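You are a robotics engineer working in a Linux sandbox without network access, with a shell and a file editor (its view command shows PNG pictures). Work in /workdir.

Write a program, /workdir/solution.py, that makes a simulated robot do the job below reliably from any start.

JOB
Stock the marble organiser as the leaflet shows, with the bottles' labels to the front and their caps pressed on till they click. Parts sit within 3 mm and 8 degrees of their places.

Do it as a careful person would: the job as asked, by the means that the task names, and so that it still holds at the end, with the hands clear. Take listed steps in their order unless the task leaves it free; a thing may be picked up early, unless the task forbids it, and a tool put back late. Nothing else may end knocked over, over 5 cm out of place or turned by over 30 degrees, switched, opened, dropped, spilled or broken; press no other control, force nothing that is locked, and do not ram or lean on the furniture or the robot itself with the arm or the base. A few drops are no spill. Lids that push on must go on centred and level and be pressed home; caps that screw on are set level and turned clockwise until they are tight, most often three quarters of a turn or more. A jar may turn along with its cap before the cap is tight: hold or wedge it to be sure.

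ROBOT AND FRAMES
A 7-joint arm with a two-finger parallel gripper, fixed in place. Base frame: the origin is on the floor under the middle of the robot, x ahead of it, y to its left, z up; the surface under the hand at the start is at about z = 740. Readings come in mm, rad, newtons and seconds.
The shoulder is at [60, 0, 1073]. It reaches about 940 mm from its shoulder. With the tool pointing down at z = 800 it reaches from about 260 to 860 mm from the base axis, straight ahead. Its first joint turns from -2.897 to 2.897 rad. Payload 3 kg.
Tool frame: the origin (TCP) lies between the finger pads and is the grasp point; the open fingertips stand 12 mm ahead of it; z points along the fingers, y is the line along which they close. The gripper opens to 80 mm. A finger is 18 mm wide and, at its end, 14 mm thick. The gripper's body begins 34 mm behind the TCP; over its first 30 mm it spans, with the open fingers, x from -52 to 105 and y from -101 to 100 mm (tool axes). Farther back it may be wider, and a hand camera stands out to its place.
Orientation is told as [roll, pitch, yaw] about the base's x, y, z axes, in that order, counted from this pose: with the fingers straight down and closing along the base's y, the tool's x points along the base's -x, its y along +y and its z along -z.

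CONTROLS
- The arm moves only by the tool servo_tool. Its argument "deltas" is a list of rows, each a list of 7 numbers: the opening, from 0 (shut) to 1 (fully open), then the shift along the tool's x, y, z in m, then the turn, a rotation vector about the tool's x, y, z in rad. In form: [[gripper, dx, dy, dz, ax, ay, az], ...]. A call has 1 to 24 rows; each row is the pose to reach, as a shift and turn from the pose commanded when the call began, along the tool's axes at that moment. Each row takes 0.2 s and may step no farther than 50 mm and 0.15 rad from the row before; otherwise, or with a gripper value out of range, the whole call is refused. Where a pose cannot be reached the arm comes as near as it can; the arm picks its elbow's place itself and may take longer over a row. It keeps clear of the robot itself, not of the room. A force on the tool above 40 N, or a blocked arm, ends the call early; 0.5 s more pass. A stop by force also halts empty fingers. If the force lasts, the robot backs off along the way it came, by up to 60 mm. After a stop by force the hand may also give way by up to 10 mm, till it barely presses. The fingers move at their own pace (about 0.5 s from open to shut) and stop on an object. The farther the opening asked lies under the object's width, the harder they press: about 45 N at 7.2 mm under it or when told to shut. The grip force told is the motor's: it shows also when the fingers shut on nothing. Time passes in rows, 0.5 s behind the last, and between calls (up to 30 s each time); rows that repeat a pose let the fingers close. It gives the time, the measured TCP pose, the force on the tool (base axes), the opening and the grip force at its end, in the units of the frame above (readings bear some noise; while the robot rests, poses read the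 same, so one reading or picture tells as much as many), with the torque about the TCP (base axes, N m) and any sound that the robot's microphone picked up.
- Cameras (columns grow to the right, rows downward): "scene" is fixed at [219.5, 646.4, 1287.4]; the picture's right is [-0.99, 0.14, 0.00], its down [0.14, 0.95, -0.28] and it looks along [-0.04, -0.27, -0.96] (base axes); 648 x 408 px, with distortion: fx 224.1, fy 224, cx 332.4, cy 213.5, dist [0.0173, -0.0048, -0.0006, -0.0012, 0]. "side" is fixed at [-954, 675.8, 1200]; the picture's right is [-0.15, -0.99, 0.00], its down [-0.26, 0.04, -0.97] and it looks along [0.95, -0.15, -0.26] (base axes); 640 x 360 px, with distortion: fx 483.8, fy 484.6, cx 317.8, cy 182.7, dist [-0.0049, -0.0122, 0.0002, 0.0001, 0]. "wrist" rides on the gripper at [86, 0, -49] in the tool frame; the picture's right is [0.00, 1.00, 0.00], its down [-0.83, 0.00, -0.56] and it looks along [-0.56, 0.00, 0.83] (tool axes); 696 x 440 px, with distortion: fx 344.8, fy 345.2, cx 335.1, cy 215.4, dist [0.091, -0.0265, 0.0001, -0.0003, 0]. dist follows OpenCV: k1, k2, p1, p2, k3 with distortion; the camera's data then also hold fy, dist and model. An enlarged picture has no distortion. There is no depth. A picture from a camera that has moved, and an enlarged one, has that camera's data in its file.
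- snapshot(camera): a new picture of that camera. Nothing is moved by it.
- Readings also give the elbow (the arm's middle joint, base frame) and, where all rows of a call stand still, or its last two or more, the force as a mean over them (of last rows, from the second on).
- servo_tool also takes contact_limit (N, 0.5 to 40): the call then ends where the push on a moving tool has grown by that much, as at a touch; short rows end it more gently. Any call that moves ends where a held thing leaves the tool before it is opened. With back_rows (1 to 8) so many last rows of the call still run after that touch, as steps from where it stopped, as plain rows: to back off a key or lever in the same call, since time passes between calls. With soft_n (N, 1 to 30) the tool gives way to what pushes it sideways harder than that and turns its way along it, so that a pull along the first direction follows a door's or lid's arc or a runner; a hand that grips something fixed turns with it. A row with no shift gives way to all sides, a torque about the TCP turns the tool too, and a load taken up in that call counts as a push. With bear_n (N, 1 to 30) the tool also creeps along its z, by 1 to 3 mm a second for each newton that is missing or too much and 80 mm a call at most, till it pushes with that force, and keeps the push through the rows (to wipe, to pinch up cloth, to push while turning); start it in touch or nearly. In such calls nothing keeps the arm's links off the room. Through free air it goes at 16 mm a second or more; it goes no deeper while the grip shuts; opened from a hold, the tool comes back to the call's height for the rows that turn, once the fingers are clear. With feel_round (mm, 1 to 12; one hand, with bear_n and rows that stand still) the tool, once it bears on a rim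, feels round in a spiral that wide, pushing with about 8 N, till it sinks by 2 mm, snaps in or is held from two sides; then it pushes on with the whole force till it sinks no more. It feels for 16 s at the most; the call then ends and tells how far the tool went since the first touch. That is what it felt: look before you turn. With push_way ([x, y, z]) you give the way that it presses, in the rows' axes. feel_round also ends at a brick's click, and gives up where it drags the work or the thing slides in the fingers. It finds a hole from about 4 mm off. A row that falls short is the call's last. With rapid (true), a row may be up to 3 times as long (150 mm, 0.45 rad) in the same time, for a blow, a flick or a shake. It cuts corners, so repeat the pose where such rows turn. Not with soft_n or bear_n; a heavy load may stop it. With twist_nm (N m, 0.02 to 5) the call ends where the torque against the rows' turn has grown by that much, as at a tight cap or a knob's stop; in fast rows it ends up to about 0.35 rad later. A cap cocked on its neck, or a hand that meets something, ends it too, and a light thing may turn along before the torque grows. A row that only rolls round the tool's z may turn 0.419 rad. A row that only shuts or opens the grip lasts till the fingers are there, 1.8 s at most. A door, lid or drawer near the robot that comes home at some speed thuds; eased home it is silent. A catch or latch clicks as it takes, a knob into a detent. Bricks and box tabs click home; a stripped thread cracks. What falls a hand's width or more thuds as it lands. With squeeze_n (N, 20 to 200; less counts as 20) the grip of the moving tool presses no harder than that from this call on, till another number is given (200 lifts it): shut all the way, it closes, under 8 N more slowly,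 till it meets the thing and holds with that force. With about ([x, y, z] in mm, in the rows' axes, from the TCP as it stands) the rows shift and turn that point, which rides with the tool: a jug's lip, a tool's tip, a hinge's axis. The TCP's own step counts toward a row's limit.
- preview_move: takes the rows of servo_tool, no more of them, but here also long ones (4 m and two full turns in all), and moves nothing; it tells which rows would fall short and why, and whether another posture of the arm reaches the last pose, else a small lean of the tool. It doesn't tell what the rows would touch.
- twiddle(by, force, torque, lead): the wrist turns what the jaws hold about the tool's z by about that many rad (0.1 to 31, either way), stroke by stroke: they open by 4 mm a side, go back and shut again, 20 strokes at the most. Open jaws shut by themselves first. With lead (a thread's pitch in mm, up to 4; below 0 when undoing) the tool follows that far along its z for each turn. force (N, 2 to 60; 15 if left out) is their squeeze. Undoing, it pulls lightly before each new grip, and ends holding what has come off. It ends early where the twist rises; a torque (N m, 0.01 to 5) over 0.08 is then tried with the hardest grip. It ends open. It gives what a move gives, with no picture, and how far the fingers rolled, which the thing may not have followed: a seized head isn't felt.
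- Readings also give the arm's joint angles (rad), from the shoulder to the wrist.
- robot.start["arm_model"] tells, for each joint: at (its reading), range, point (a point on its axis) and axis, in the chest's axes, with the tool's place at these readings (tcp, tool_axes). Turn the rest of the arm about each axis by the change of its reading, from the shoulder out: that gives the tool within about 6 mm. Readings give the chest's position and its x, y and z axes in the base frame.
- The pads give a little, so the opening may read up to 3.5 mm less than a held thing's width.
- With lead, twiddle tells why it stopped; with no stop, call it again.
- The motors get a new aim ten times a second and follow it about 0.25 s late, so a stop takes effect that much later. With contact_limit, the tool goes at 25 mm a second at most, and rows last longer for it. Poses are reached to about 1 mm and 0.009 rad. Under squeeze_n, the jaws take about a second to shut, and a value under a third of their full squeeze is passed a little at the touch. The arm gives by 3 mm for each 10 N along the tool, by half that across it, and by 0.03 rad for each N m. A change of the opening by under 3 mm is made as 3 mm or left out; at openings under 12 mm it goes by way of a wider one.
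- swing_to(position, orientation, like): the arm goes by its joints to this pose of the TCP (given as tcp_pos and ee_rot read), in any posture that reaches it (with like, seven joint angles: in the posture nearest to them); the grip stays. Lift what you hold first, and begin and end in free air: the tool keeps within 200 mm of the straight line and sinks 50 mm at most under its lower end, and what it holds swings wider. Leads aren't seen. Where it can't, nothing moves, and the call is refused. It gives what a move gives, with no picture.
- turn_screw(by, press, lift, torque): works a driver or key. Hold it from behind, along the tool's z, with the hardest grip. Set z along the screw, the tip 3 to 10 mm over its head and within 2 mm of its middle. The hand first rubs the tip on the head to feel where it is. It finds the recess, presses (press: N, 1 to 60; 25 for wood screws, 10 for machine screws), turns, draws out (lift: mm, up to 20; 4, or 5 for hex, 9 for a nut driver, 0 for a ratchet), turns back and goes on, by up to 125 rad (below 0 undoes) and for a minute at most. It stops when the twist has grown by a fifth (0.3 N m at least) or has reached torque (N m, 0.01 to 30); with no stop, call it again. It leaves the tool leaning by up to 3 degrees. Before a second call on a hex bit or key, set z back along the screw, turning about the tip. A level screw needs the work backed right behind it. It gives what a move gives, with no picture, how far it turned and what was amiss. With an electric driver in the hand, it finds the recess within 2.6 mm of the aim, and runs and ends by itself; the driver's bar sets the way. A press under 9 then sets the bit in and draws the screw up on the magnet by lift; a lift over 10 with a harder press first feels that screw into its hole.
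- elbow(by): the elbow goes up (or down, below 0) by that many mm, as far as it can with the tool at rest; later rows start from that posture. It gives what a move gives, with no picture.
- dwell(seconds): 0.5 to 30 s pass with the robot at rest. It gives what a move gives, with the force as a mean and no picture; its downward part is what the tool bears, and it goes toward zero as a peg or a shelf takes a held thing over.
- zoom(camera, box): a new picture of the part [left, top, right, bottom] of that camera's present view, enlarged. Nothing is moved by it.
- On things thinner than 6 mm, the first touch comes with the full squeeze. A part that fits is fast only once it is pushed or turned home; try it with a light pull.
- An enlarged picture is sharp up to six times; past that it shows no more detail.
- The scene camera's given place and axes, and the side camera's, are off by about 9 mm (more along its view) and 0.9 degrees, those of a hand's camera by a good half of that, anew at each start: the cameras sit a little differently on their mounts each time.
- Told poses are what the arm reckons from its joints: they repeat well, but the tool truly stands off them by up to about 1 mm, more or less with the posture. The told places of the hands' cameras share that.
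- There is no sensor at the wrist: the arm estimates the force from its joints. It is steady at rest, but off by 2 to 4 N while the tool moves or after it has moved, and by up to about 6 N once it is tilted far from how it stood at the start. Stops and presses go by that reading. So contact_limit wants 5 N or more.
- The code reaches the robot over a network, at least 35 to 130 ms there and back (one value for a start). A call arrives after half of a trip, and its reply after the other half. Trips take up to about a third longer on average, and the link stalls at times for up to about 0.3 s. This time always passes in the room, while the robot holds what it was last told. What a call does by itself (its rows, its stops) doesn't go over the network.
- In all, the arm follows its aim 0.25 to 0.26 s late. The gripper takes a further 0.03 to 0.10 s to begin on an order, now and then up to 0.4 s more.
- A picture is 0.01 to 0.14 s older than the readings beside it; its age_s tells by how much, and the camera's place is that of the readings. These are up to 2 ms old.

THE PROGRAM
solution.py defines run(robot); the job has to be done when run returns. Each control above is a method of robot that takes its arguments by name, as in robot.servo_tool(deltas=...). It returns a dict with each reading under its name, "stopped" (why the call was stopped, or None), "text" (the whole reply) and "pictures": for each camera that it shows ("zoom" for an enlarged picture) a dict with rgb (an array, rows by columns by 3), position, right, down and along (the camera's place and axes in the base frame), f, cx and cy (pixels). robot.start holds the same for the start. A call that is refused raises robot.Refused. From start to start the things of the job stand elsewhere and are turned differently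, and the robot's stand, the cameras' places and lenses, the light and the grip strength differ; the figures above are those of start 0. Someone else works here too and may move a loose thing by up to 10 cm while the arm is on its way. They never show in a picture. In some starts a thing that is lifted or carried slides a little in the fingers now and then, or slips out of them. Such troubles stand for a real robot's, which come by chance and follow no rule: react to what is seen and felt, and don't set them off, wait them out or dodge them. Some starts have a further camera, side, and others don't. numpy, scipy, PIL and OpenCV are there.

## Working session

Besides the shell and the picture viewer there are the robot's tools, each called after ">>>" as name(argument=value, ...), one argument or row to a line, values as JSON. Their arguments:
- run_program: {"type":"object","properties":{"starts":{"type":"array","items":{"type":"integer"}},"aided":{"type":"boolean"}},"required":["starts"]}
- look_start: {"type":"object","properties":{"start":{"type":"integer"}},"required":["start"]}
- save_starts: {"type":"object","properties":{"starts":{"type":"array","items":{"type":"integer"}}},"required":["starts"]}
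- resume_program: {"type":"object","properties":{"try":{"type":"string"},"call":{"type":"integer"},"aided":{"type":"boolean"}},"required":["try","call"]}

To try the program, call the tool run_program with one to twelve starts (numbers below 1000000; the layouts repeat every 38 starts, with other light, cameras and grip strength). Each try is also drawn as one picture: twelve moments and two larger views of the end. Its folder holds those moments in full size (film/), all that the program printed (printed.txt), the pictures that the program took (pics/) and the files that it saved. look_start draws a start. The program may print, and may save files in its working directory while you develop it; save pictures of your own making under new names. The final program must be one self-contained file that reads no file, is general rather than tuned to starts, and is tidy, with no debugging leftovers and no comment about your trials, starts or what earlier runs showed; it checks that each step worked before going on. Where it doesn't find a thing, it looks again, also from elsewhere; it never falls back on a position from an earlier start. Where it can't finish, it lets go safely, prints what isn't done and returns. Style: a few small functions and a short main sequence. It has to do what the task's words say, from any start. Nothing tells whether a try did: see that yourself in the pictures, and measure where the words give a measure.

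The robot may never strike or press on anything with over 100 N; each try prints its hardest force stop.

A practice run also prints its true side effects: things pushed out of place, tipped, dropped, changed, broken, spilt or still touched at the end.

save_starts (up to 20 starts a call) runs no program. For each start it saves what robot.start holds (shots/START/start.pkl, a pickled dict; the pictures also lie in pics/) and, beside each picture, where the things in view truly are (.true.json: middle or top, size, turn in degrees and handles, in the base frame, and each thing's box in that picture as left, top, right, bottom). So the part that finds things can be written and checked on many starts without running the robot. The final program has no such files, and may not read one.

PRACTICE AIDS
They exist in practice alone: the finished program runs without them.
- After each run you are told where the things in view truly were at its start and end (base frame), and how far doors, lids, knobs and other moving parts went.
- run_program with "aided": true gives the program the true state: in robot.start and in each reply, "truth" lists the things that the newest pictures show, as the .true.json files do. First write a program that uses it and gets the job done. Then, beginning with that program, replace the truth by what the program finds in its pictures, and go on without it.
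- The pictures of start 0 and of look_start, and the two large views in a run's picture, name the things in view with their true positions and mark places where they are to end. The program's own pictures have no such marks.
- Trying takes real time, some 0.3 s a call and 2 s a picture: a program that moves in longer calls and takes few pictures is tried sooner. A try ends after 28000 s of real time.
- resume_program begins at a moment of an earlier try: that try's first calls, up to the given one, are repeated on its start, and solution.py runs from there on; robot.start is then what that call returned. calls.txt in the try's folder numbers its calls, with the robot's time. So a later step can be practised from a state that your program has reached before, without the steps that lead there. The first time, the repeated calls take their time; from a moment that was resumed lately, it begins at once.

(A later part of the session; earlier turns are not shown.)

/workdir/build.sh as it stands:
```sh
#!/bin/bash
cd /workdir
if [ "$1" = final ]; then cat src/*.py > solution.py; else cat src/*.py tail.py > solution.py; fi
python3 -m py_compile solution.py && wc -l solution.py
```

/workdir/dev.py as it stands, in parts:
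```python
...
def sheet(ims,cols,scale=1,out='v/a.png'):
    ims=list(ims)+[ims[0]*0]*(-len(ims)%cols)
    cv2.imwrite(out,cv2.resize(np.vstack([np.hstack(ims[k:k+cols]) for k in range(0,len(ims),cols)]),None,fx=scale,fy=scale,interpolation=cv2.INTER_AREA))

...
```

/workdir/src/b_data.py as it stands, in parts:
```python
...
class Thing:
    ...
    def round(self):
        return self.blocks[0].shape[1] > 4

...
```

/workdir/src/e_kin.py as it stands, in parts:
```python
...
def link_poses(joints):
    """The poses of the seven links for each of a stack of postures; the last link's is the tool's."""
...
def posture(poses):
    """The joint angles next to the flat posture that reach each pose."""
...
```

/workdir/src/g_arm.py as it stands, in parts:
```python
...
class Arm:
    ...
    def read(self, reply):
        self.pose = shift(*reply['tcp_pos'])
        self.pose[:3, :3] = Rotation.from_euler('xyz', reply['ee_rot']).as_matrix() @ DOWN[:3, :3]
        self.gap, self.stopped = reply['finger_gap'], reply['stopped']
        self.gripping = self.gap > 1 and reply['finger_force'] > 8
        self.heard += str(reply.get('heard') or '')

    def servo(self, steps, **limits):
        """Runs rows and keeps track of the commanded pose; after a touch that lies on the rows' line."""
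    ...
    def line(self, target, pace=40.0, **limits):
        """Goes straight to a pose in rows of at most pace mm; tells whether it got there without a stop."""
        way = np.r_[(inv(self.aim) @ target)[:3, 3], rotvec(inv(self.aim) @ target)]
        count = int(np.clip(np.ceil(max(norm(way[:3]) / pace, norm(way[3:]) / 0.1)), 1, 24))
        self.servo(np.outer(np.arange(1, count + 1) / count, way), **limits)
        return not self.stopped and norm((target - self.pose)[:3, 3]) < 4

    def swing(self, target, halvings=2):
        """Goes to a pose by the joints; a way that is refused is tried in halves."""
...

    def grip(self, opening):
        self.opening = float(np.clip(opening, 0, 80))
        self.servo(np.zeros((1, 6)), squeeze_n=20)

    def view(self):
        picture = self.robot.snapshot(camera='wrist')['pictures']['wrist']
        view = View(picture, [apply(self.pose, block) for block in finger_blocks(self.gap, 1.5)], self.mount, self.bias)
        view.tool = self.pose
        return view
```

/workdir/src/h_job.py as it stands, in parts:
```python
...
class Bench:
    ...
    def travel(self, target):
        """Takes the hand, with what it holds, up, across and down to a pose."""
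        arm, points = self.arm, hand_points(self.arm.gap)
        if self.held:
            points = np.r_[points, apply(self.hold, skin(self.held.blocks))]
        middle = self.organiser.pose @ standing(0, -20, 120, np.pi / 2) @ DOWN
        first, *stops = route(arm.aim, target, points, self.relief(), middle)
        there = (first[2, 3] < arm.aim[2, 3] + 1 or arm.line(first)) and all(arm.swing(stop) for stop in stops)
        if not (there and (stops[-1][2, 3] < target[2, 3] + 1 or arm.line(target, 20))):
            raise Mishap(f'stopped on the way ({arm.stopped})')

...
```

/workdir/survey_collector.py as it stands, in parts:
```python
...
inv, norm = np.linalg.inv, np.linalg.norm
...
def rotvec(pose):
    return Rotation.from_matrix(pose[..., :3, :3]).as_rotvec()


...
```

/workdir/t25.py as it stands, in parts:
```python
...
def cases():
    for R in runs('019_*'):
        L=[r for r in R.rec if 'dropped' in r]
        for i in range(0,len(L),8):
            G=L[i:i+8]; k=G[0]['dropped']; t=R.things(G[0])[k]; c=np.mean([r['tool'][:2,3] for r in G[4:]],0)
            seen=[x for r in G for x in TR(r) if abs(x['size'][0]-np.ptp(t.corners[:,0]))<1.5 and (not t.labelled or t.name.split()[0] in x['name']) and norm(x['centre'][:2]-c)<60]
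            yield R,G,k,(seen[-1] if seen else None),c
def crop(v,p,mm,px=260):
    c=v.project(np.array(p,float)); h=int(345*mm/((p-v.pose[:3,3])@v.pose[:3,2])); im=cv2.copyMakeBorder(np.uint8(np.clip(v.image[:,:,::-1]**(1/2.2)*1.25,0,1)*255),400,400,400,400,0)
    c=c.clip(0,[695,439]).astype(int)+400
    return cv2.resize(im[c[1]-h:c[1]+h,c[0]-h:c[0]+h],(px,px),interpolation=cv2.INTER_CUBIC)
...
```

```bash
cd /workdir && cat tail.py drop1.py t25.py dev.py rec.py ev.py lg.sh; ls runs; ls runs/019_start1 | head -30
```

```text
# ---- development aids
import pickle as _pk, time as _tm, traceback as _tb, os as _os
_log = open('log.txt', 'w', buffering=1)
_rec = []
_n = {'call': 0, 'pic': 0, 't': 0.0, 'bench': None}
np.set_printoptions(precision=1, suppress=True, linewidth=200)
def L(*a): print(f"[{_n['call']} t={_n['t']:.0f} cpu={_tm.process_time():.0f}]", *a, file=_log)
def P(p):
    return 'None' if p is None else f"{p[:3,3]} rv{np.degrees(rotvec(p))}"
def PT(p): return f"{p[:3,3]} rpy{np.degrees(Rotation.from_matrix((p@DOWN)[:3,:3]).as_euler('xyz'))}"
class _Robot:
    def __init__(s, r): s.r, s.start, s.Refused = r, r.start, r.Refused
    def __getattr__(s, name):
        def call(**k):
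            _n['call'] += 1
            try: rep = getattr(s.r, name)(**k)
            except s.r.Refused as e:
                L('   REFUSED', name, e); raise
            _n['t'] = rep.get('time_s', _n['t'])
            if name in ('snapshot', 'zoom'):
                b = _n['bench']; L('   ', name, k.get('camera'))
                _rec.append(dict(call=_n['call'], camera=k.get('camera'), truth=rep.get('truth'), tool=b.arm.pose, gap=b.arm.gap, poses=[t.pose for t in b.things], stack=[f.name for f in _tb.extract_stack()],
                                 held=b.things.index(b.held) if b.held else None, hold=b.hold, part=_n.get('part')))
                tr = rep.get('truth') or ()
                for t in (tr['things'] if isinstance(tr, dict) else tr):
                    if b.held and abs(t['size'][0] - np.ptp(b.held.corners[:, 0])) < 1.5 and norm(np.array(t['centre']) - b.arm.pose[:3, 3]) < 90:
                        mid = apply(b.arm.pose @ b.hold, [0, 0, b.held.corners[:, 2].max() / 2 + .3])
                        if norm(mid - t['centre']) < 40: L('  TRUE in hand', t['name'], 'off', (np.array(t['centre']) - mid) @ b.arm.pose[:3, :3], 'tilt', t.get('tilt'), 'yaw', t['yaw'], 'exp', P(b.arm.pose @ b.hold))
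            else:
                extra = {a: b for a, b in k.items() if a not in ('deltas', 'position', 'orientation', 'like')}
                L('   ', name[:5], len(k.get('deltas', ())), extra or '', np.array(rep['tcp_pos']), np.degrees(rep['ee_rot']), 'F', np.array(rep['ft_force']), 'gap', rep['finger_gap'], rep['finger_force'],
                  'STOP ' + str(rep['stopped']) if rep['stopped'] else '', 'HEARD ' + str(rep['heard']) if rep.get('heard') else '')
            return rep
        return call
def _draw(view, things):
    im = cv2.resize(np.uint8(view.image[:, :, ::-1] ** (1 / 2.2) * 255), None, fx=2, fy=2, interpolation=cv2.INTER_CUBIC)
    for t, col in things:
        if t.pose is None: continue
        p, n = outline(view, t, [])
        for q in view.project(apply(t.pose, p)): cv2.circle(im, tuple(np.int32(((q + .5) * 2 - .5).round())), 1, col, -1)
    return im
_align, _depth = align, [0]
def align(thing, views, others, spread, widths=(0, 4, 3), pivot=None):
    before = replace(thing)
    s = _align(thing, views, others, spread, widths, pivot)
    if not _depth[0]:
        _n['pic'] += 1
        d = inv(before.pose if pivot is None else pivot) @ thing.pose @ inv(before.pose) @ (before.pose if pivot is None else pivot)
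        L(f" align#{_n['pic']} {thing.name} n={len(views)} s={s:.2f} d={P(d)} -> {P(thing.pose)}")
        if len(views) <= 2:
            cv2.imwrite(f"a{_n['pic']:03d}.jpg", np.hstack([_draw(v, [(before, (255, 128, 0)), (thing, (0, 0, 255))]) for v in views]), [cv2.IMWRITE_JPEG_QUALITY, 88])
    return s
def _wrap(name, quiet=False, show=lambda r, *a, **k: r):
    f = globals()[name]
    def g(*a, **k):
        if not quiet: L(name.upper(), *[x.name for x in a if isinstance(x, Thing)])
        _depth[0] += quiet
        if name == 'stock': _n['part'] = a[0].things.index(a[1])
        try: r = f(*a, **k)
        finally: _depth[0] -= quiet
        out = show(r, *a, **k)
        if out is not None: L(' ', name, '->', out)
        return r
    globals()[name] = g
_wrap('spot', True, lambda r, t, *a: f"{t.name} {r:.2f} {P(t.pose)}")
_wrap('strays', True, lambda r, *a: [p.name for p in r] or None)
_wrap('choose', True, lambda r, *a, **k: r and f"staged={r.target is None} grasp {PT(r.grasp)} open {r.opening:.0f} target {P(r.target)}")
_wrap('label_turn', True, lambda r, *a: f"{np.degrees(r):.1f}")
for _f in ('take', 'set_in', 'park', 'press', 'in_place', 'sits', 'search', 'recover', 'sink', 'stock', 'inspect'):
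    if _f in globals(): _wrap(_f)
_line = Arm.line
def _line2(self, target, *a, **k):
    r = _line(self, target, *a, **k); b = _n['bench']
    if b.held and _tb.extract_stack()[-2].name == 'lower': L('     resid', np.array2string(((self.pose - self.aim) @ b.hold)[:3, 3], precision=2))
    return r
Arm.line = _line2
_run = run
_Bench = Bench.__init__
def _init(self, robot): _Bench(self, robot); _n['bench'] = self
Bench.__init__ = _init
def run(robot):
    try: _run(_Robot(robot))
    except Exception:
        print(_tb.format_exc()[-300:]); L(_tb.format_exc())
    b = _n['bench']
    _pk.dump([(t.name, t.pose) for t in b.things] + [('mount', b.arm.mount)], open('end.pkl', 'wb'))
    _pk.dump(dict(rec=_rec, mount=b.arm.mount, bias=b.arm.bias, grey=b.grey), open('rec.pkl', 'wb'))
    print('calls', _n['call'], 'sim', _n['t'], 'cpu', round(_tm.process_time()))

def _harness(robot):
    bench = Bench(robot); arm = bench.arm
    find_organiser(bench); take_stock(bench)
    rng = np.random.default_rng(int(abs(bench.organiser.pose[0, 3] * 1000)) % 9973)
    for k in rng.permutation(len(bench.parts)):
        part = bench.parts[k]; _n['part'] = 3 + k
        if part.pose is None: continue
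        try:
            poses, costs = holds(part); c = pick_costs(part, poses, part.grip[0] + 16, bench.relief(part)) + costs
            if c.min() > 6: continue
            g = poses[np.unravel_index(c.argmin(), c.shape)]
            take(bench, part, Plan(g, part.grip[0] + 16, g, None))
            spots = list(islice(free_spots(part, bench.relief(), bench.organiser.pose), 1))
            at = spots[0] if spots and rng.random() < 0.75 else apply(bench.organiser.pose, [rng.uniform(-150, 150), rng.uniform(-80, 80), 18])
            up = arm.aim.copy(); up[:3, 3] = at + [0, 0, rng.uniform(105, 150)]
            bench.travel(up)
            arm.line(arm.aim @ turn(x=rng.uniform(-.5, .5), y=rng.uniform(-.8, .3)))
            arm.opening = 80; arm.servo(np.outer([1, 2, 3], [*rng.uniform(-12, 12, 2), 0, 0, 0, 0]))
            bench.held = None; part.pose = None
            robot.dwell(seconds=3)
            L('DROPPED', part.name, at)
            bench.look_at(shift(*at[:2], TABLE), (0, 90, 180, 270), 230)
            seen = [t for r in _rec[-4:] for t in (r['truth']['things'] if isinstance(r['truth'], dict) else r['truth'])
                    if abs(t['size'][0] - np.ptp(part.corners[:, 0])) < 1.5 and (not part.labelled or part.name.split()[0] in t['name'])
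                    and norm(np.array(t['centre'][:2]) - at[:2]) < 150]
            if seen: at = np.array(min(seen, key=lambda t: norm(np.array(t['centre'][:2]) - at[:2]))['centre'])
            bench.look_at(shift(*at[:2], TABLE + 15), (45, 135, 225, 315), 130)
            for r in _rec[-8:]: r['dropped'] = k + 3
            b = replace(part, blocks=[drum(2 * abs(part.corners).max(), 0, 55)], name='heap', marks=None, grip=()); b.pose = standing(*at[:2], TABLE)
            part.heap = b; bench.things.append(b)
        except Mishap as m:
            L('MISHAP', m); bench.held = None; arm.grip(80); arm.line(raised(arm.aim, 80))
        for r in _rec: r['poses'] = r['poses'][:22]
_run = _harness
from rec import *
def TR(r):
    tr=r['truth'] or (); return tr['things'] if isinstance(tr,dict) else tr
def cases():
    for R in runs('019_*'):
        L=[r for r in R.rec if 'dropped' in r]
        for i in range(0,len(L),8):
            G=L[i:i+8]; k=G[0]['dropped']; t=R.things(G[0])[k]; c=np.mean([r['tool'][:2,3] for r in G[4:]],0)
            seen=[x for r in G for x in TR(r) if abs(x['size'][0]-np.ptp(t.corners[:,0]))<1.5 and (not t.labelled or t.name.split()[0] in x['name']) and norm(x['centre'][:2]-c)<60]
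            yield R,G,k,(seen[-1] if seen else None),c
def crop(v,p,mm,px=260):
    c=v.project(np.array(p,float)); h=int(345*mm/((p-v.pose[:3,3])@v.pose[:3,2])); im=cv2.copyMakeBorder(np.uint8(np.clip(v.image[:,:,::-1]**(1/2.2)*1.25,0,1)*255),400,400,400,400,0)
    c=c.clip(0,[695,439]).astype(int)+400
    return cv2.resize(im[c[1]-h:c[1]+h,c[0]-h:c[0]+h],(px,px),interpolation=cv2.INTER_CUBIC)
if __name__=='__main__':
    ks=eval(sys.argv[1]); mm=int(sys.argv[2]); which=eval(sys.argv[3]); ims=[]
    for R,G,k,x,c in cases():
        if k in ks and (x is None or x['tilt']>int(sys.argv[4])):
            for j in which:
                im=crop(R.view(G[j]),x['centre'] if x else [*c,750],mm); cv2.putText(im,f"{R.start} k{k} t{x and x['tilt']}",(3,16),0,.55,(0,0,255),2); ims.append(im)
    sheet(ims[:24],6 if len(which)!=4 else 4)
import glob,pickle,time,sys
exec(''.join(open(f).read() for f in sorted(glob.glob('src/*.py')) if f[4] in PARTS_) if (PARTS_:='abcde') else '')
from truth import things
np.set_printoptions(precision=2,suppress=True,linewidth=170)
def pose_of(r):
    p=shift(*r['tcp_pos']); p[:3,:3]=Rotation.from_euler('xyz',r['ee_rot']).as_matrix(); return p@DOWN
def fingers_at(tool,gap):
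    out=[]
    for s in (-1,1):
        out+=[apply(tool,box(21,17,-10,13.5)+[0,s*(gap/2+7),0]),apply(tool,box(24,30,-36,-6)+[0,s*(gap/2+13.5),0])]
    return out
def load(d):
    O,pics,start=pickle.load(open(d+'/log.pkl','rb'))
    cam=inv(pose_of(start))@View(start['pictures']['wrist']).told
    return O,[View(p,fingers_at(View(p).told@inv(cam),80)) for p in pics],start,cam
def draw(view,things,scale=1):
    im=cv2.resize(np.uint8(view.image[:,:,::-1]**(1/2.2)*255),None,fx=scale,fy=scale,interpolation=cv2.INTER_CUBIC); im[cv2.resize(view.free,None,fx=scale,fy=scale,interpolation=0)==0]//=2
    for t in things:
        if t.pose is None: continue
        p,n=outline(view,t,things)
        for q in view.project(apply(t.pose,p)): cv2.circle(im,tuple(np.int32(((q+.5)*scale-.5).round())),0 if scale<2 else 1,(0,0,255),-1)
    return im
def sheet(ims,cols,scale=1,out='v/a.png'):
    ims=list(ims)+[ims[0]*0]*(-len(ims)%cols)
    cv2.imwrite(out,cv2.resize(np.vstack([np.hstack(ims[k:k+cols]) for k in range(0,len(ims),cols)]),None,fx=scale,fy=scale,interpolation=cv2.INTER_AREA))

KEY={'shampoo':0,'conditioner':1,'gel':2,'lotion':3,'cap':4,'glass':8,'dental':10,'comb':11,'shower':12,'sewing':13,'card':14,'cotton':15,'salts':16,'bamboo':17,'cork':18}
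def true_things(i):
    out={}
    for t in things(i%38):
        w=t['name'].split(); k=[KEY[x] for x in w if x in KEY][0]
        if k in out: k+=1
        out[k]=furnish()[3][k]; out[k].pose=standing(*t['centre'][:2],TABLE+4*(k==14),np.radians(t['yaw']))
    return out
def calibrated(d):
    O,V,start,cam=load(d); pose,m=pickle.load(open(d+'/cal.pkl','rb'))
    for v in V: v.pose=v.told@m
    grey=table_grey(V[:12],pose)
    for v in V: v.name_colours(grey)
    org=furnish()[0]; org.pose=pose
    return org,V,int(d.split('start')[1])
from dev import *
import json
class Run:
    def __init__(s,d):
        s.d=d; s.__dict__.update(pickle.load(open(d+'/rec.pkl','rb'))); s.start=int(d.split('start')[1])
        s.rec=[r for r in s.rec if r['camera']=='wrist']
        files=sorted(glob.glob(d+'/pics/*_wrist.json'),key=lambda f:int(f.split('/')[-1].split('_')[0]))[1:]
        for r,f in zip(s.rec,files): r['file']=f
        s.org=pickle.load(open(d+'/end.pkl','rb'))[0][1]
    def view(s,r,colours=False):
        j=json.load(open(r['file'])); j['rgb']=cv2.imread(r['file'][:-4]+'png')[:,:,::-1]
        v=View(j,[apply(r['tool'],b) for b in finger_blocks(r['gap'],1.5)],s.mount,s.bias); v.tool=r['tool']
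        if colours: v.name_colours(s.grey)
        return v
    def things(s,r):
        o,l,st,P=furnish(); T=[o,l,st,*P]
        for t,p in zip(T,r['poses']): t.pose=p
        if r['held'] is not None: T[r['held']].pose=r['tool']@r['hold']
        return T
    def where(s,fn): return [r for r in s.rec if fn in r['stack']]
def truth_of(r,t,within=12):
    tr=r['truth'] or (); tr=tr['things'] if isinstance(tr,dict) else tr
    mid=apply(t.pose,[0,0,t.corners[:,2].max()/2])
    c=[x for x in tr if abs(x['size'][0]-np.ptp(t.corners[:,0]))<2 and norm(x['centre']-mid)<within]
    return c[0] if c else None
def runs(*pats): return [Run(d) for p in pats for d in sorted(glob.glob('runs/'+p))]
def edge_offsets(v,t,others,far=3):
    """model points, and the offset (mm, outward in the picture plane) of the nearest strong edge"""
    p,n=outline(v,t,others); offs=np.arange(-far,far+.1,.5)
    if len(p)<5: return None
    at=v.project(apply(t.pose,p)); s=contrast(v,at,n,offs); k=s.argmax(1).clip(1,len(offs)-2); i=np.arange(len(p))
    a,b,c=s[i,k-1],s[i,k],s[i,k+1]
    return p,n,offs[k]+.25*(c-a)/np.maximum(2*b-a-c,1e-3),(b>8)&(b>=a)&(b>=c)
def fit_shape(insts,make,x,spread,iters=3,far=3):
    """insts: (thing, views, others); make(thing,*x) sets its blocks"""
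    x=np.array(x,float)
    for it in range(iters):
        H=np.eye(len(x))*.5; g=np.zeros(len(x)); cnt=0; ss=[]
        for t,V,O in insts:
            make(t,*x)
            if any(spread): align(t,V,O,spread,(3,3))
            J=[];R=[]
            for v in V:
                make(t,*x); e=edge_offsets(v,t,O,far)
                if e is None: continue
                p,n,o,ok=e; at=v.project(apply(t.pose,p)); cols=[]
                c0=t.corners.copy(); tree=np.vstack([c0]+([t.marks[0]] if t.marks is not None else []))
                for j in range(len(x)):
                    make(t,*(x+np.eye(len(x))[j]*.01)); c1=np.vstack([t.corners]+([t.marks[0]] if t.marks is not None else []))
                    dp=move_of(p,t,tree,c1-tree); cols.append(((v.project(apply(t.pose,p+dp))-at)*n).sum(1)*100)
                for j in np.flatnonzero(spread):
                    cols.append(((v.project(apply(t.pose@nudge(np.eye(6)[j]*1e-3),p))-at)*n).sum(1)*1e3)
                J.append(np.array(cols).T[ok]); R.append(o[ok])
            if not J: continue
            J=np.vstack(J);R=np.hstack(R); w=1/(1+(R/.8)**2); A=J.T*w@J; b=J.T*w@R; m=len(x); ss.append(R)
            if len(b)>m:
                K=A[:m,m:]@inv(A[m:,m:]+np.eye(len(b)-m)*1e-3); H+=A[:m,:m]-K@A[m:,:m]; g+=b[:m]-K@b[m:]
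            else: H+=A; g+=b
        x+=np.linalg.solve(H,g)
    for t,V,O in insts: make(t,*x)
    return x,np.median(abs(np.hstack(ss)))
def move_of(p,t,tree,dc):
    # displacement of edge points: that of the straight edge they lie on (nearest pair of corners)
    segs=[];k=0
    for b in t.blocks:
        n=b.shape[1]; i=np.arange(n)
        segs+=[np.c_[k+i,k+(i+1)%n],np.c_[k+n+i,k+n+(i+1)%n],np.c_[k+i,k+n+i]]; k+=2*n
    if len(tree)>k: segs.append(np.c_[np.arange(k,len(tree)),np.arange(k,len(tree))])
    S=np.vstack(segs); a,b=tree[S[:,0]],tree[S[:,1]]; d=b-a
    u=(((p[:,None]-a)*d).sum(2)/((d*d).sum(1)+1e-9)).clip(0,1); j=norm(p[:,None]-a-u[...,None]*d,axis=2).argmin(1); u=u[np.arange(len(p)),j][:,None]
    return dc[S[j,0]]*(1-u)+dc[S[j,1]]*u
import sys,re,numpy as np
# prints the notable events of runs
for d in sys.argv[1:]:
    print('==',d)
    part=''; inhand=False
    for l in open(d+'/log.txt'):
        l=re.sub(r' cpu=\d+','',l.rstrip())
        m=re.search(r'STOCK (.*)',l)
        if m: part=m[1]
        show=False
        m=re.search(r'TRUE in hand.*off \[(.*?)\] tilt (\S+)',l)
        if m and (np.abs(np.array(m[1].split(),float)).max()>2.2): show=True; l=l[:l.index('exp')]
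        if re.search(r'-> False|sink -> ([4-9]|1\d)|PARK|RECOVER|strays|REFUSED|left the tool|staged=True|None$|Traceback',l) or ('HEARD' in l and 'snap' not in l): show=True
        if "TRUE in" in l: inhand=True
        m=re.search(r'align#.* s=([\d.]+) d=\[(.*?)\] rv\[(.*?)\]',l)
        if m and 'organiser n=1 s=0.9' not in l and ' n=12' not in l and not re.search(r'align#1 ',l):
            dd,rv=np.array(m[2].split(),float),np.array(m[3].split(),float)
            if not inhand and (float(m[1])<.5 or abs(dd).max()>2.5 or abs(rv[:2]).max()>2.5): show=True; l=l[:l.index('->')]
        if 'align#' in l or 'servo' in l: inhand=False
        if show: print(part[:7].ljust(7),re.sub(r' +',' ',l)[:170])
lg () 
{ 
    grep -v 'label_turn' runs/$1/log.txt | awk -F'[][ ]' -v a=$2 -v b=$3 '$2>=a && $2<=b' | sed 's/ cpu=[0-9]*//; s/  */ /g; s/stopped in row/row/; s/the force on the tool changed.*/TOUCH/' | cut -c1-${4:-190}
}
003_start5
004_start5
005_start5
006_start5
007_start5
008_start5
009_start5
010_start5
011_start11
011_start30
012_start1
013_start0
013_start11
013_start15
013_start17
013_start22
013_start26
013_start35
013_start4
015_start0
016_start1
016_start2
016_start3
016_start6
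017_start0
017_start10
017_start13
017_start14
017_start15
017_start7
017_start8
017_start9
018_start11
018_start12
018_start13
018_start16
018_start17
018_start18
018_start19
018_start24
018_start26
018_start29
018_start30
018_start35
019_start1
019_start2
019_start20
019_start21
019_start4
019_start5
a001.jpg
a008.jpg
a009.jpg
a010.jpg
a011.jpg
a012.jpg
a013.jpg
a014.jpg
a015.jpg
a016.jpg
a017.jpg
a018.jpg
a019.jpg
a020.jpg
a021.jpg
a022.jpg
a023.jpg
a024.jpg
a025.jpg
a026.jpg
a027.jpg
a028.jpg
a029.jpg
a030.jpg
a031.jpg
a032.jpg
a033.jpg
a034.jpg
a035.jpg
a036.jpg
```

```bash
cd /workdir && python3 - <<'E'
from t25 import *
for R,G,k,x,c in cases():
    print(R.start,k,x and (x['name'][:22],x['tilt'],np.round(x['centre']).tolist(),x['yaw']))
E
python3 t25.py "(13,14)" 95 "(4,5,6,7)" 20
```

```text
1 21 None
1 10 ('black bottle cap', 0, [51.0, 582.0, 748.0], -30.0)
1 4 ('small conditioner bott', 90, [311.0, 620.0, 754.0], -72.0)
1 6 ('small lotion bottle', 90, [380.0, 434.0, 772.0], 44.0)
1 3 ('small shampoo bottle', 90, [268.0, 635.0, 754.0], 112.0)
1 17 ('welcome card', 103, [251.0, 386.0, 769.0], -60.0)
1 8 None
1 13 ('dental kit carton', 90, [379.0, 326.0, 768.0], -34.0)
1 19 ('bath salts jar', 90, [628.0, 229.0, 761.0], -158.0)
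1 7 None
1 18 ('cotton pad jar', 90, [652.0, 155.0, 765.0], -57.0)
1 16 ('sewing kit carton', 90, [579.0, 50.0, 749.0], 172.0)
1 20 ('bamboo lid', 0, [776.0, -107.0, 752.0], -139.0)
1 14 ('comb carton', 90, [15.0, 695.0, 747.0], 64.0)
1 5 ('small bath gel bottle', 90, [125.0, 737.0, 754.0], -122.0)
2 7 None
2 18 ('cotton pad jar', 0, [454.0, -125.0, 780.0], 57.0)
2 4 ('small conditioner bott', 90, [532.0, 508.0, 754.0], -148.0)
2 8 None
2 3 ('small shampoo bottle', 90, [461.0, 197.0, 754.0], -52.0)
2 17 ('welcome card', 90, [387.0, -661.0, 741.0], 30.0)
2 19 ('bath salts jar', 90, [405.0, -541.0, 761.0], -72.0)
2 14 ('comb carton', 90, [488.0, 31.0, 765.0], 89.0)
2 12 ('smoked glass', 90, [710.0, -350.0, 767.0], -168.0)
2 9 ('black bottle cap', 0, [556.0, -85.0, 766.0], -19.0)
2 16 ('sewing kit carton', 0, [371.0, -380.0, 762.0], -119.0)
2 6 ('small lotion bottle', 90, [559.0, 324.0, 754.0], -124.0)
2 21 ('cork stopper', 180, [684.0, -294.0, 750.0], -137.0)
2 5 ('small bath gel bottle', 0, [387.0, -176.0, 792.0], -97.0)
2 11 ('smoked glass', 0, [612.0, -444.0, 779.0], 58.0)
2 13 ('dental kit carton', 0, [703.0, 197.0, 757.0], -120.0)
20 6 ('small lotion bottle', 73, [504.0, 217.0, 769.0], 10.0)
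20 3 None
20 13 ('dental kit carton', 90, [48.0, 611.0, 750.0], 122.0)
20 20 ('bamboo lid', 0, [762.0, -225.0, 752.0], 178.0)
20 8 None
20 12 ('smoked glass', 90, [690.0, -12.0, 767.0], 163.0)
20 21 ('cork stopper', 146, [509.0, 343.0, 767.0], 115.0)
20 14 ('comb carton', 90, [468.0, 600.0, 747.0], -176.0)
20 19 ('bath salts jar', 90, [808.0, 92.0, 761.0], -144.0)
20 7 ('black bottle cap', 0, [126.0, 440.0, 748.0], -51.0)
20 5 ('small bath gel bottle', 90, [169.0, 683.0, 754.0], -57.0)
20 18 ('cotton pad jar', 0, [395.0, 334.0, 780.0], -159.0)
20 9 ('black bottle cap', 0, [126.0, 440.0, 748.0], -51.0)
20 15 ('shower cap carton', 90, [282.0, 421.0, 749.0], -110.0)
20 17 ('welcome card', 69, [735.0, 237.0, 751.0], -86.0)
20 11 ('smoked glass', 90, [744.0, 282.0, 767.0], -107.0)
21 19 ('bath salts jar', 0, [697.0, -96.0, 767.0], -175.0)
21 20 ('bamboo lid', 142, [566.0, 38.0, 754.0], 49.0)
21 14 ('comb carton', 90, [-24.0, 726.0, 747.0], -110.0)
21 7 None
21 11 ('smoked glass', 0, [450.0, 342.0, 797.0], 44.0)
21 9 None
21 15 None
21 16 None
21 21 None
21 13 None
21 12 None
21 17 None
4 15 ('shower cap carton', 90, [649.0, -88.0, 749.0], 123.0)
4 8 ('black bottle cap', 0, [0.0, 588.0, 748.0], -23.0)
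4 17 ('welcome card', 0, [794.0, 57.0, 768.0], 45.0)
4 3 None
4 21 ('cork stopper', 0, [508.0, 102.0, 750.0], 82.0)
4 4 ('small conditioner bott', 90, [259.0, 557.0, 754.0], 164.0)
4 11 ('smoked glass', 90, [515.0, 105.0, 767.0], -133.0)
4 13 ('dental kit carton', 90, [296.0, 498.0, 773.0], 140.0)
4 14 ('comb carton', 0, [194.0, 772.0, 760.0], -120.0)
4 5 ('small bath gel bottle', 90, [36.0, 635.0, 754.0], 14.0)
4 12 ('smoked glass', 0, [718.0, 247.0, 779.0], 145.0)
4 16 ('sewing kit carton', 90, [298.0, 444.0, 779.0], 62.0)
4 10 None
4 18 ('cotton pad jar', 0, [489.0, 321.0, 780.0], -61.0)
5 9 ('black bottle cap', 180, [134.0, 636.0, 748.0], 8.0)
5 14 ('comb carton', 0, [454.0, 416.0, 778.0], 84.0)
5 3 ('small shampoo bottle', 90, [54.0, 504.0, 754.0], -18.0)
5 19 ('bath salts jar', 90, [744.0, -54.0, 761.0], 92.0)
5 12 ('smoked glass', 0, [390.0, 359.0, 797.0], -23.0)
5 18 ('cotton pad jar', 0, [555.0, 273.0, 780.0], -43.0)
5 6 ('small lotion bottle', 90, [-19.0, 696.0, 754.0], 51.0)
5 4 ('small conditioner bott', 90, [260.0, 567.0, 754.0], -45.0)
5 21 ('cork stopper', 0, [591.0, 104.0, 750.0], -150.0)
5 5 ('small bath gel bottle', 90, [358.0, 609.0, 754.0], -25.0)
5 7 None
5 10 None
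5 16 ('sewing kit carton', 0, [395.0, 411.0, 780.0], -159.0)
5 13 ('dental kit carton', 21, [501.0, 357.0, 799.0], 140.0)
5 15 ('shower cap carton', 90, [691.0, 170.0, 749.0], 127.0)
5 20 ('bamboo lid', 0, [565.0, 10.0, 752.0], -62.0)
5 17 ('sewing kit carton', 0, [395.0, 411.0, 780.0], -159.0)
5 11 ('smoked glass', 34, [373.0, 343.0, 795.0], -24.0)
```

View /workdir/v/a.png

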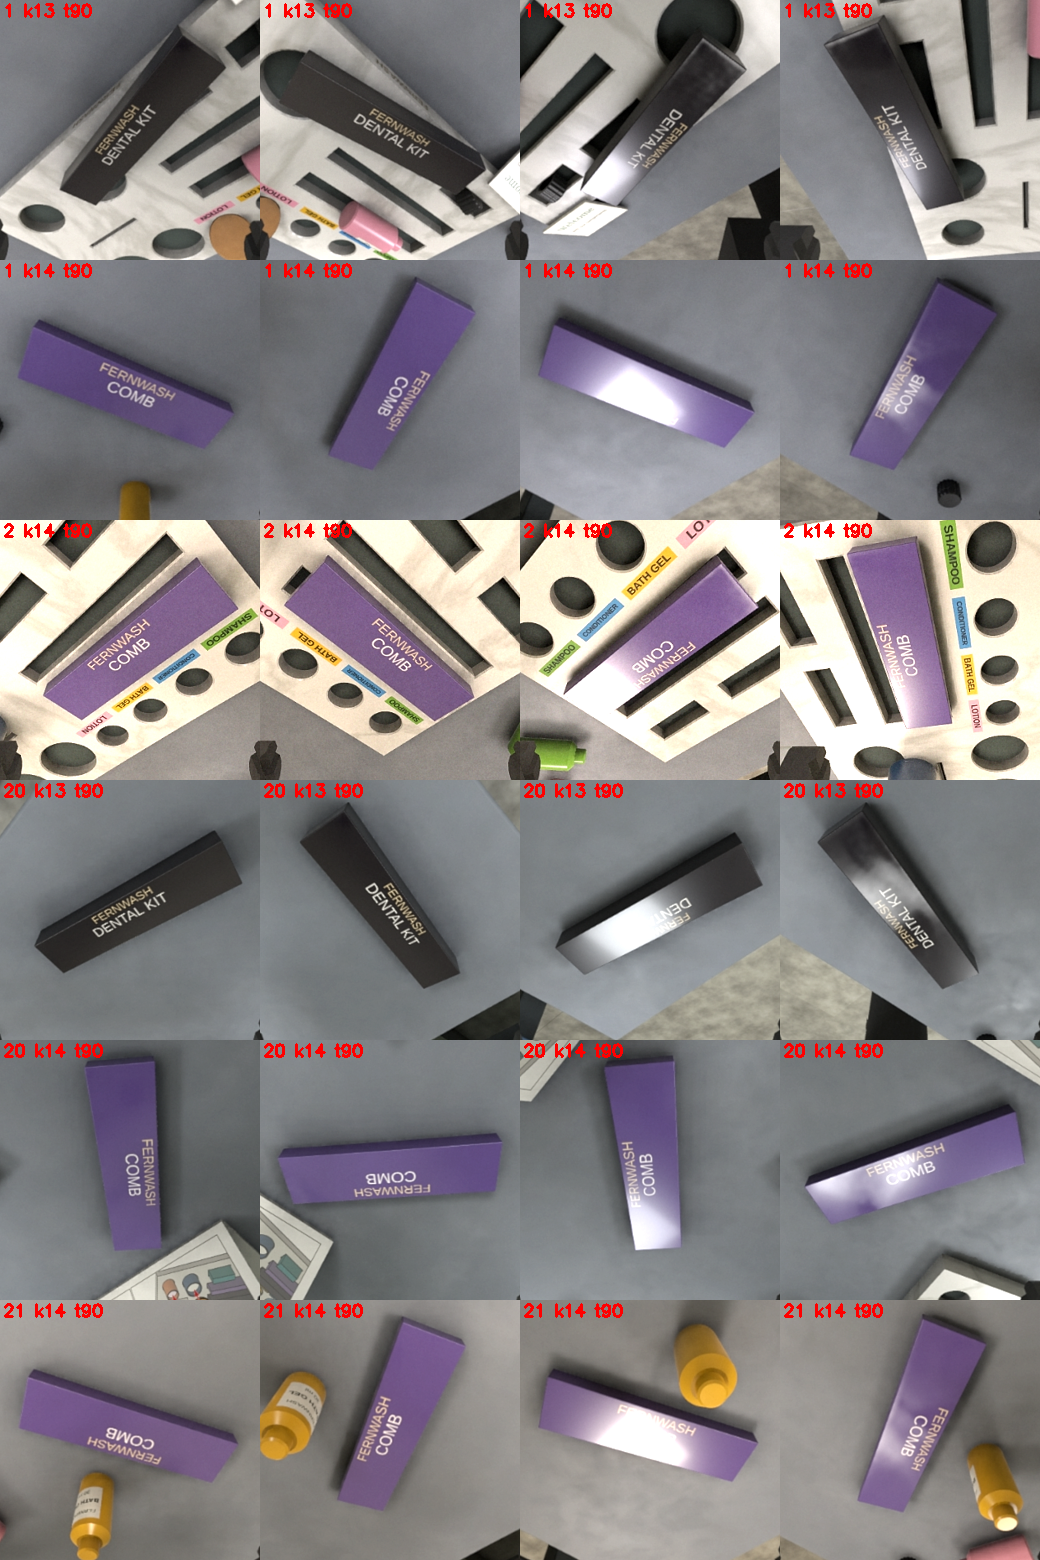

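```bash
cd /workdir && python3 t25.py "(15,16,17)" 55 "(4,5,6,7)" 20 && cp v/a.png v/b.png && python3 - <<'E'
from t25 import *
ims=[]
for R,G,k,x,c in cases():
    if x and ((k in (20,21) and (x['tilt']>20 or R.start==4)) or (k in (7,8,9,10) and R.start in (5,20)) or (k==18 and x['tilt']>20)):
        for j in (4,5,6,7):
            im=crop(R.view(G[j]),x['centre'],40 if k>10 else 22,220); cv2.putText(im,f"{R.start} k{k} t{x and x['tilt']}",(3,16),0,.55,(0,0,255),2); ims.append(im)
sheet(ims,8)
E
```

```text
(no output)
```

View /workdir/v/b.png

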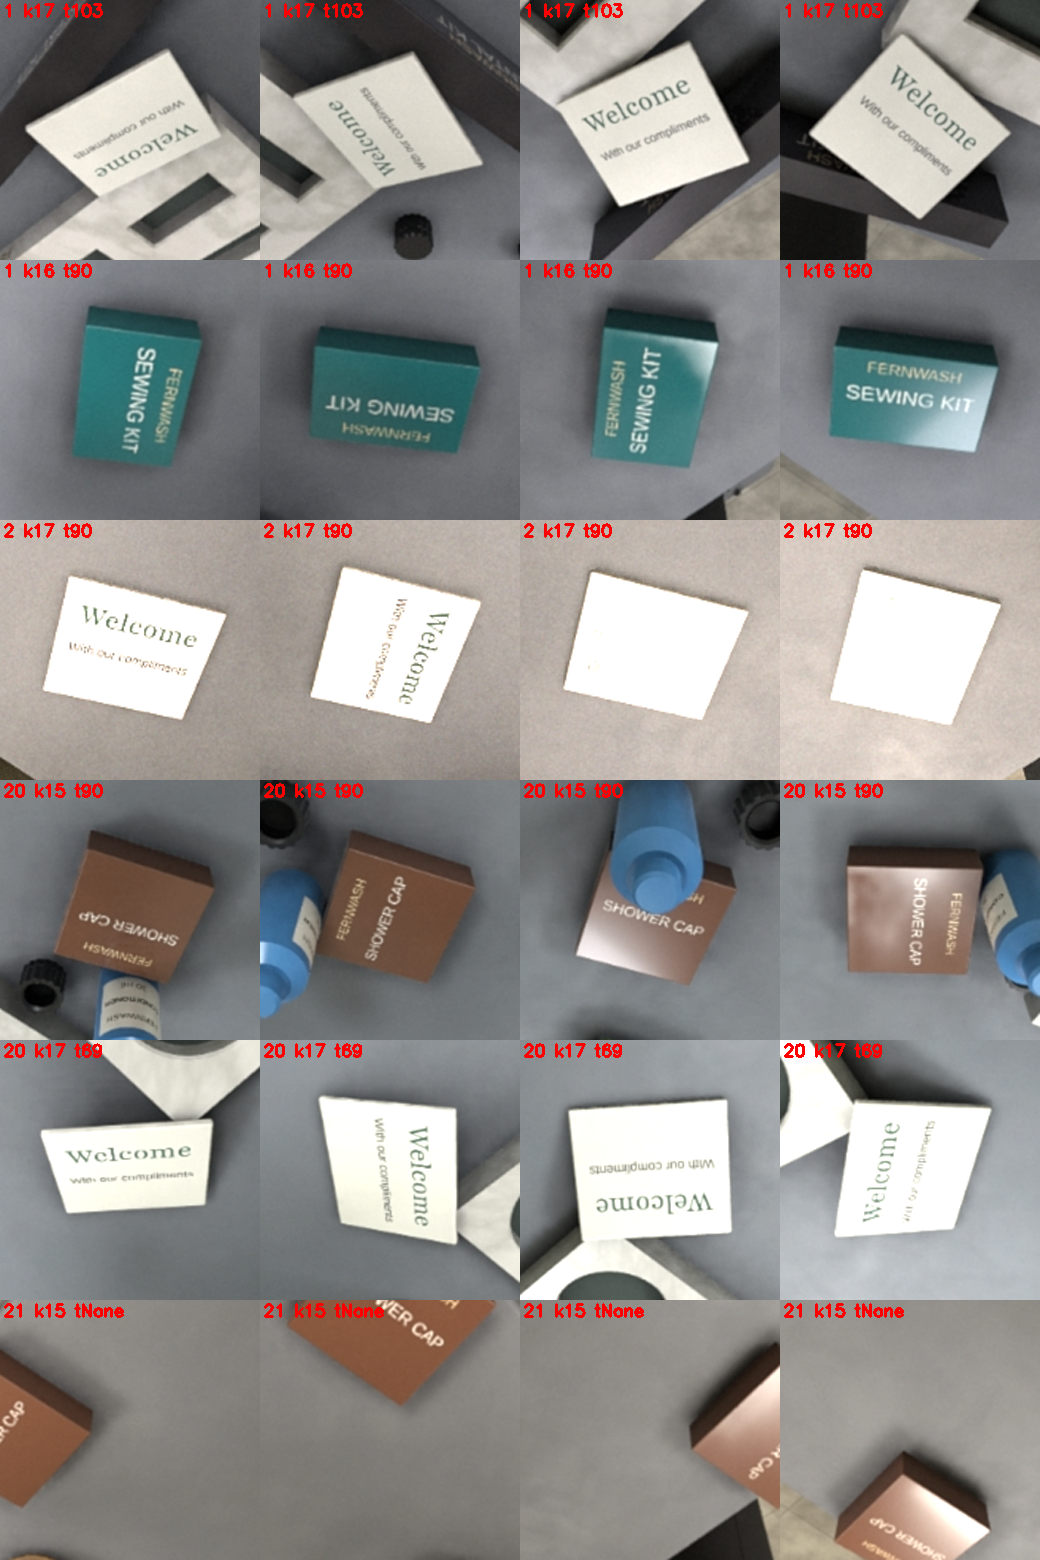

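View /workdir/v/a.png

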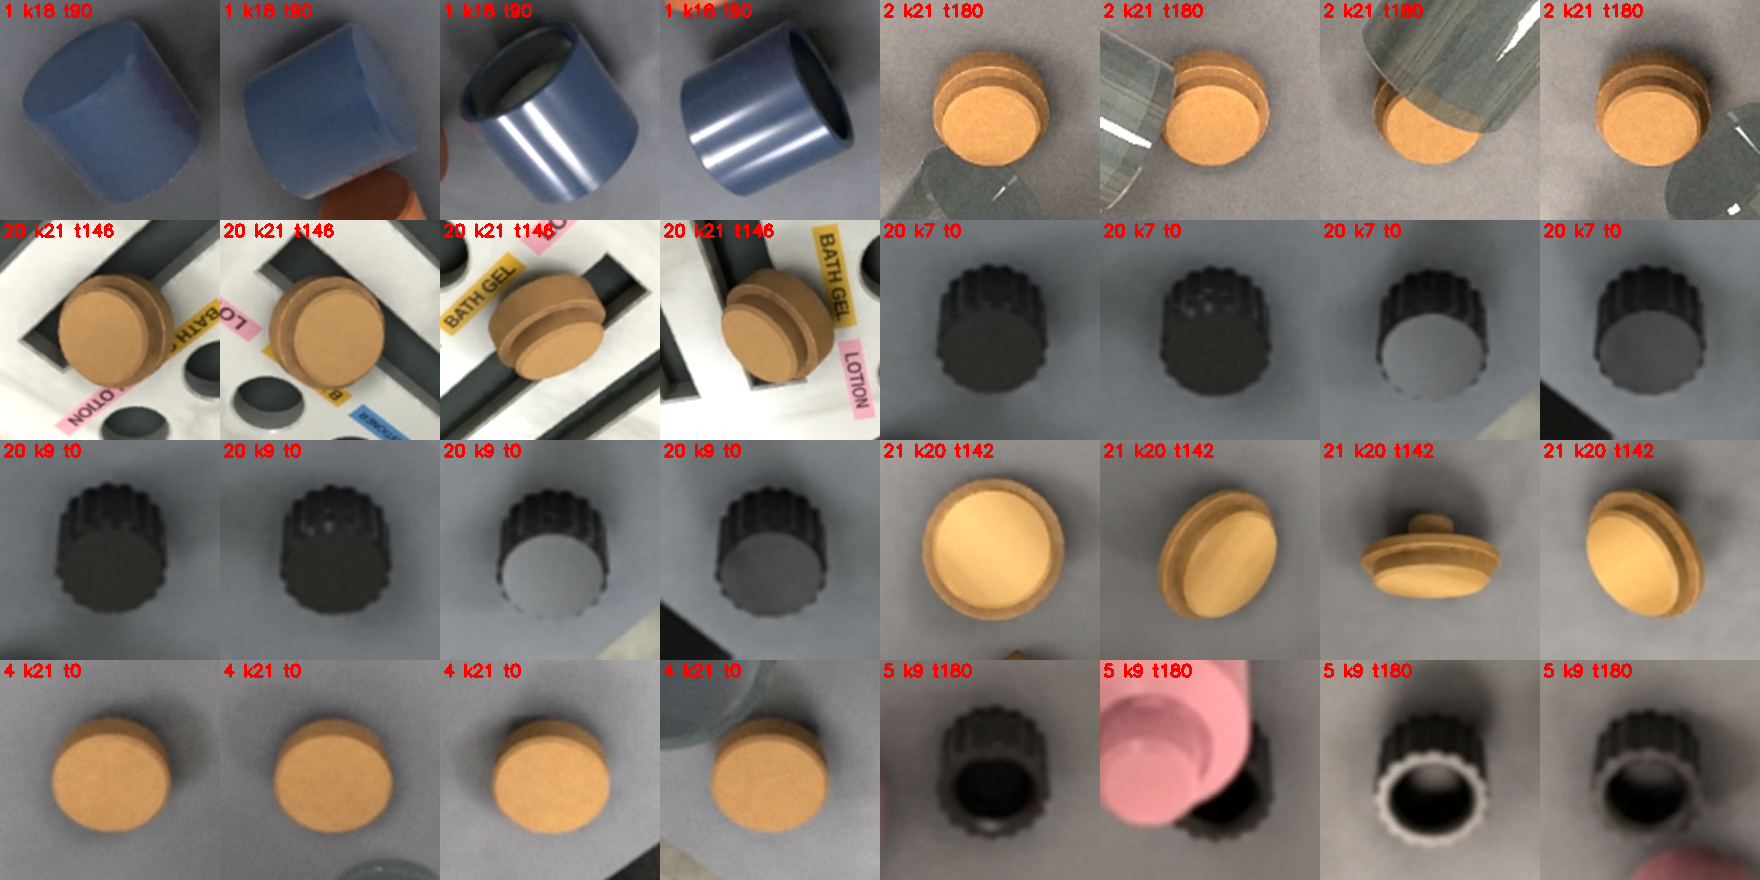

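```bash
cd /workdir && cat t24.py && python3 t24.py 2>&1 | tail -60
```

```text
from rec import *
import re
ims=[]
for R in runs('018_*'):
    for l in open(R.d+'/log.txt'):
        if 'left the tool' in l and 'STOP' in l:
            c=int(l[1:].split()[0]); L=[r for r in R.rec if r['call']>c][:4]; prev=[r for r in R.rec if r['call']<c][-1]; k=L[0]['part']; T=R.things(L[0]); t=T[k]
            best=None
            for r in [r for r in R.rec if r['call']>c][:16]:
                tr=r['truth']; tr=tr['things'] if isinstance(tr,dict) else tr
                cand=[x for x in tr if abs(x['size'][0]-np.ptp(t.corners[:,0]))<1.5 and (not t.labelled or t.name.split()[0] in x['name'])]
                if cand: x=min(cand,key=lambda x:norm(np.array(x['centre'][:2])-t.pose[:2,3])); best=(r,x); break
            print(R.start,c,t.name,'lost at',re.search(r'\[ *[-\d.]+ +[-\d.]+ +[-\d.]+ *\]',l[20:])[0],best and (best[1]['centre'],best[1]['tilt'],best[1]['yaw']))
            if best and best[1]['tilt']>3 or k==7:
                r,x=best; v=R.view(r); cpx=v.project(np.array(x['centre'],float)).astype(int); im=cv2.copyMakeBorder(np.uint8(v.image[:,:,::-1]**(1/2.2)*255),200,200,200,200,0)
                im=cv2.resize(im[cpx[1]+100:cpx[1]+300,cpx[0]+100:cpx[0]+300],(400,400),interpolation=cv2.INTER_CUBIC); cv2.putText(im,f'{R.start} {t.name}',(5,20),0,.7,(0,0,255),2); ims.append(im)
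sheet(ims,4)
11 62 conditioner bottle lost at [397.6 510.8 834. ] ([399.0, 511.0, 774.0], 0, -137.0)
11 392 sewing kit lost at [523.6 -70.9 885. ] ([517.0, -48.0, 749.0], 90, 45.0)
12 188 cap lost at [430.1 469.6 862.7] ([467.0, 455.0, 812.0], 0, -111.0)
12 463 glass lost at [717.8  87.3 864.3] ([628.0, 86.0, 766.0], 90, 133.0)
16 42 shampoo bottle lost at [166.  483.3 885.2] ([124.0, 512.0, 754.0], 90, 55.0)
16 235 bath gel bottle lost at [126.8 636.6 842.1] ([126.0, 636.0, 774.0], 0, -74.0)
16 406 glass lost at [596.5 108.5 862.2] ([615.0, 16.0, 767.0], 90, 11.0)
16 732 card lost at [738.2  -2.6 838.6] ([738.0, -4.0, 772.0], 0, 45.0)
18 455 cork lost at [642.7  71.1 834.9] ([708.0, -1.0, 750.0], 180, -1.0)
24 81 bath gel bottle lost at [414.5 309.6 828.1] ([417.0, 310.0, 774.0], 0, -84.0)
24 122 lotion bottle lost at [530.8 211.  886.1] ([485.0, 236.0, 754.0], 90, -106.0)
24 488 comb lost at [642.5 400.2 833.9] ([642.0, 398.0, 760.0], 0, -106.0)
30 324 dental kit lost at [245.3 704.8 818.8] ([245.0, 708.0, 757.0], 0, -180.0)
```

```bash
cd /workdir && python3 - <<'E'
import re
p='src/g_arm.py'; s=open(p).read()
s=s.replace('''    def grip(self, opening):''','''    def glide(self, target):
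        """Goes the way of a swing, but gently."""
        joints = posture(np.array([self.aim, target]))
        path = link_poses(np.linspace(*joints, 20))[-1]
        steps = inv(path[:-1]) @ path[1:]
        count = int(19 * max(norm(steps[:, :3, 3], axis=1).max() / 22, norm(rotvec(steps), axis=1).max() / 0.1)) + 1
        for part in np.array_split(link_poses(np.linspace(*joints, count + 1))[-1, 1:], count // 24 + 1):
            steps = inv(self.aim) @ part
            self.servo(np.c_[steps[:, :3, 3], rotvec(steps)])
            if self.stopped:
                self.aim = self.pose
                return False
        return norm((target - self.pose)[:3, 3]) < 4 or self.swing(target)

    def grip(self, opening):''')
open(p,'w').write(s)
p='src/h_job.py'; s=open(p).read()
s=s.replace('''        there = (first[2, 3] < arm.aim[2, 3] + 1 or arm.line(first)) and all(arm.swing(stop) for stop in stops)
''','''        move = arm.glide if self.held else arm.swing
        there = (first[2, 3] < arm.aim[2, 3] + 1 or arm.line(first, 20)) and all(move(stop) for stop in stops)
''')
open(p,'w').write(s)
E
./build.sh
```

```text
1232 solution.py
```

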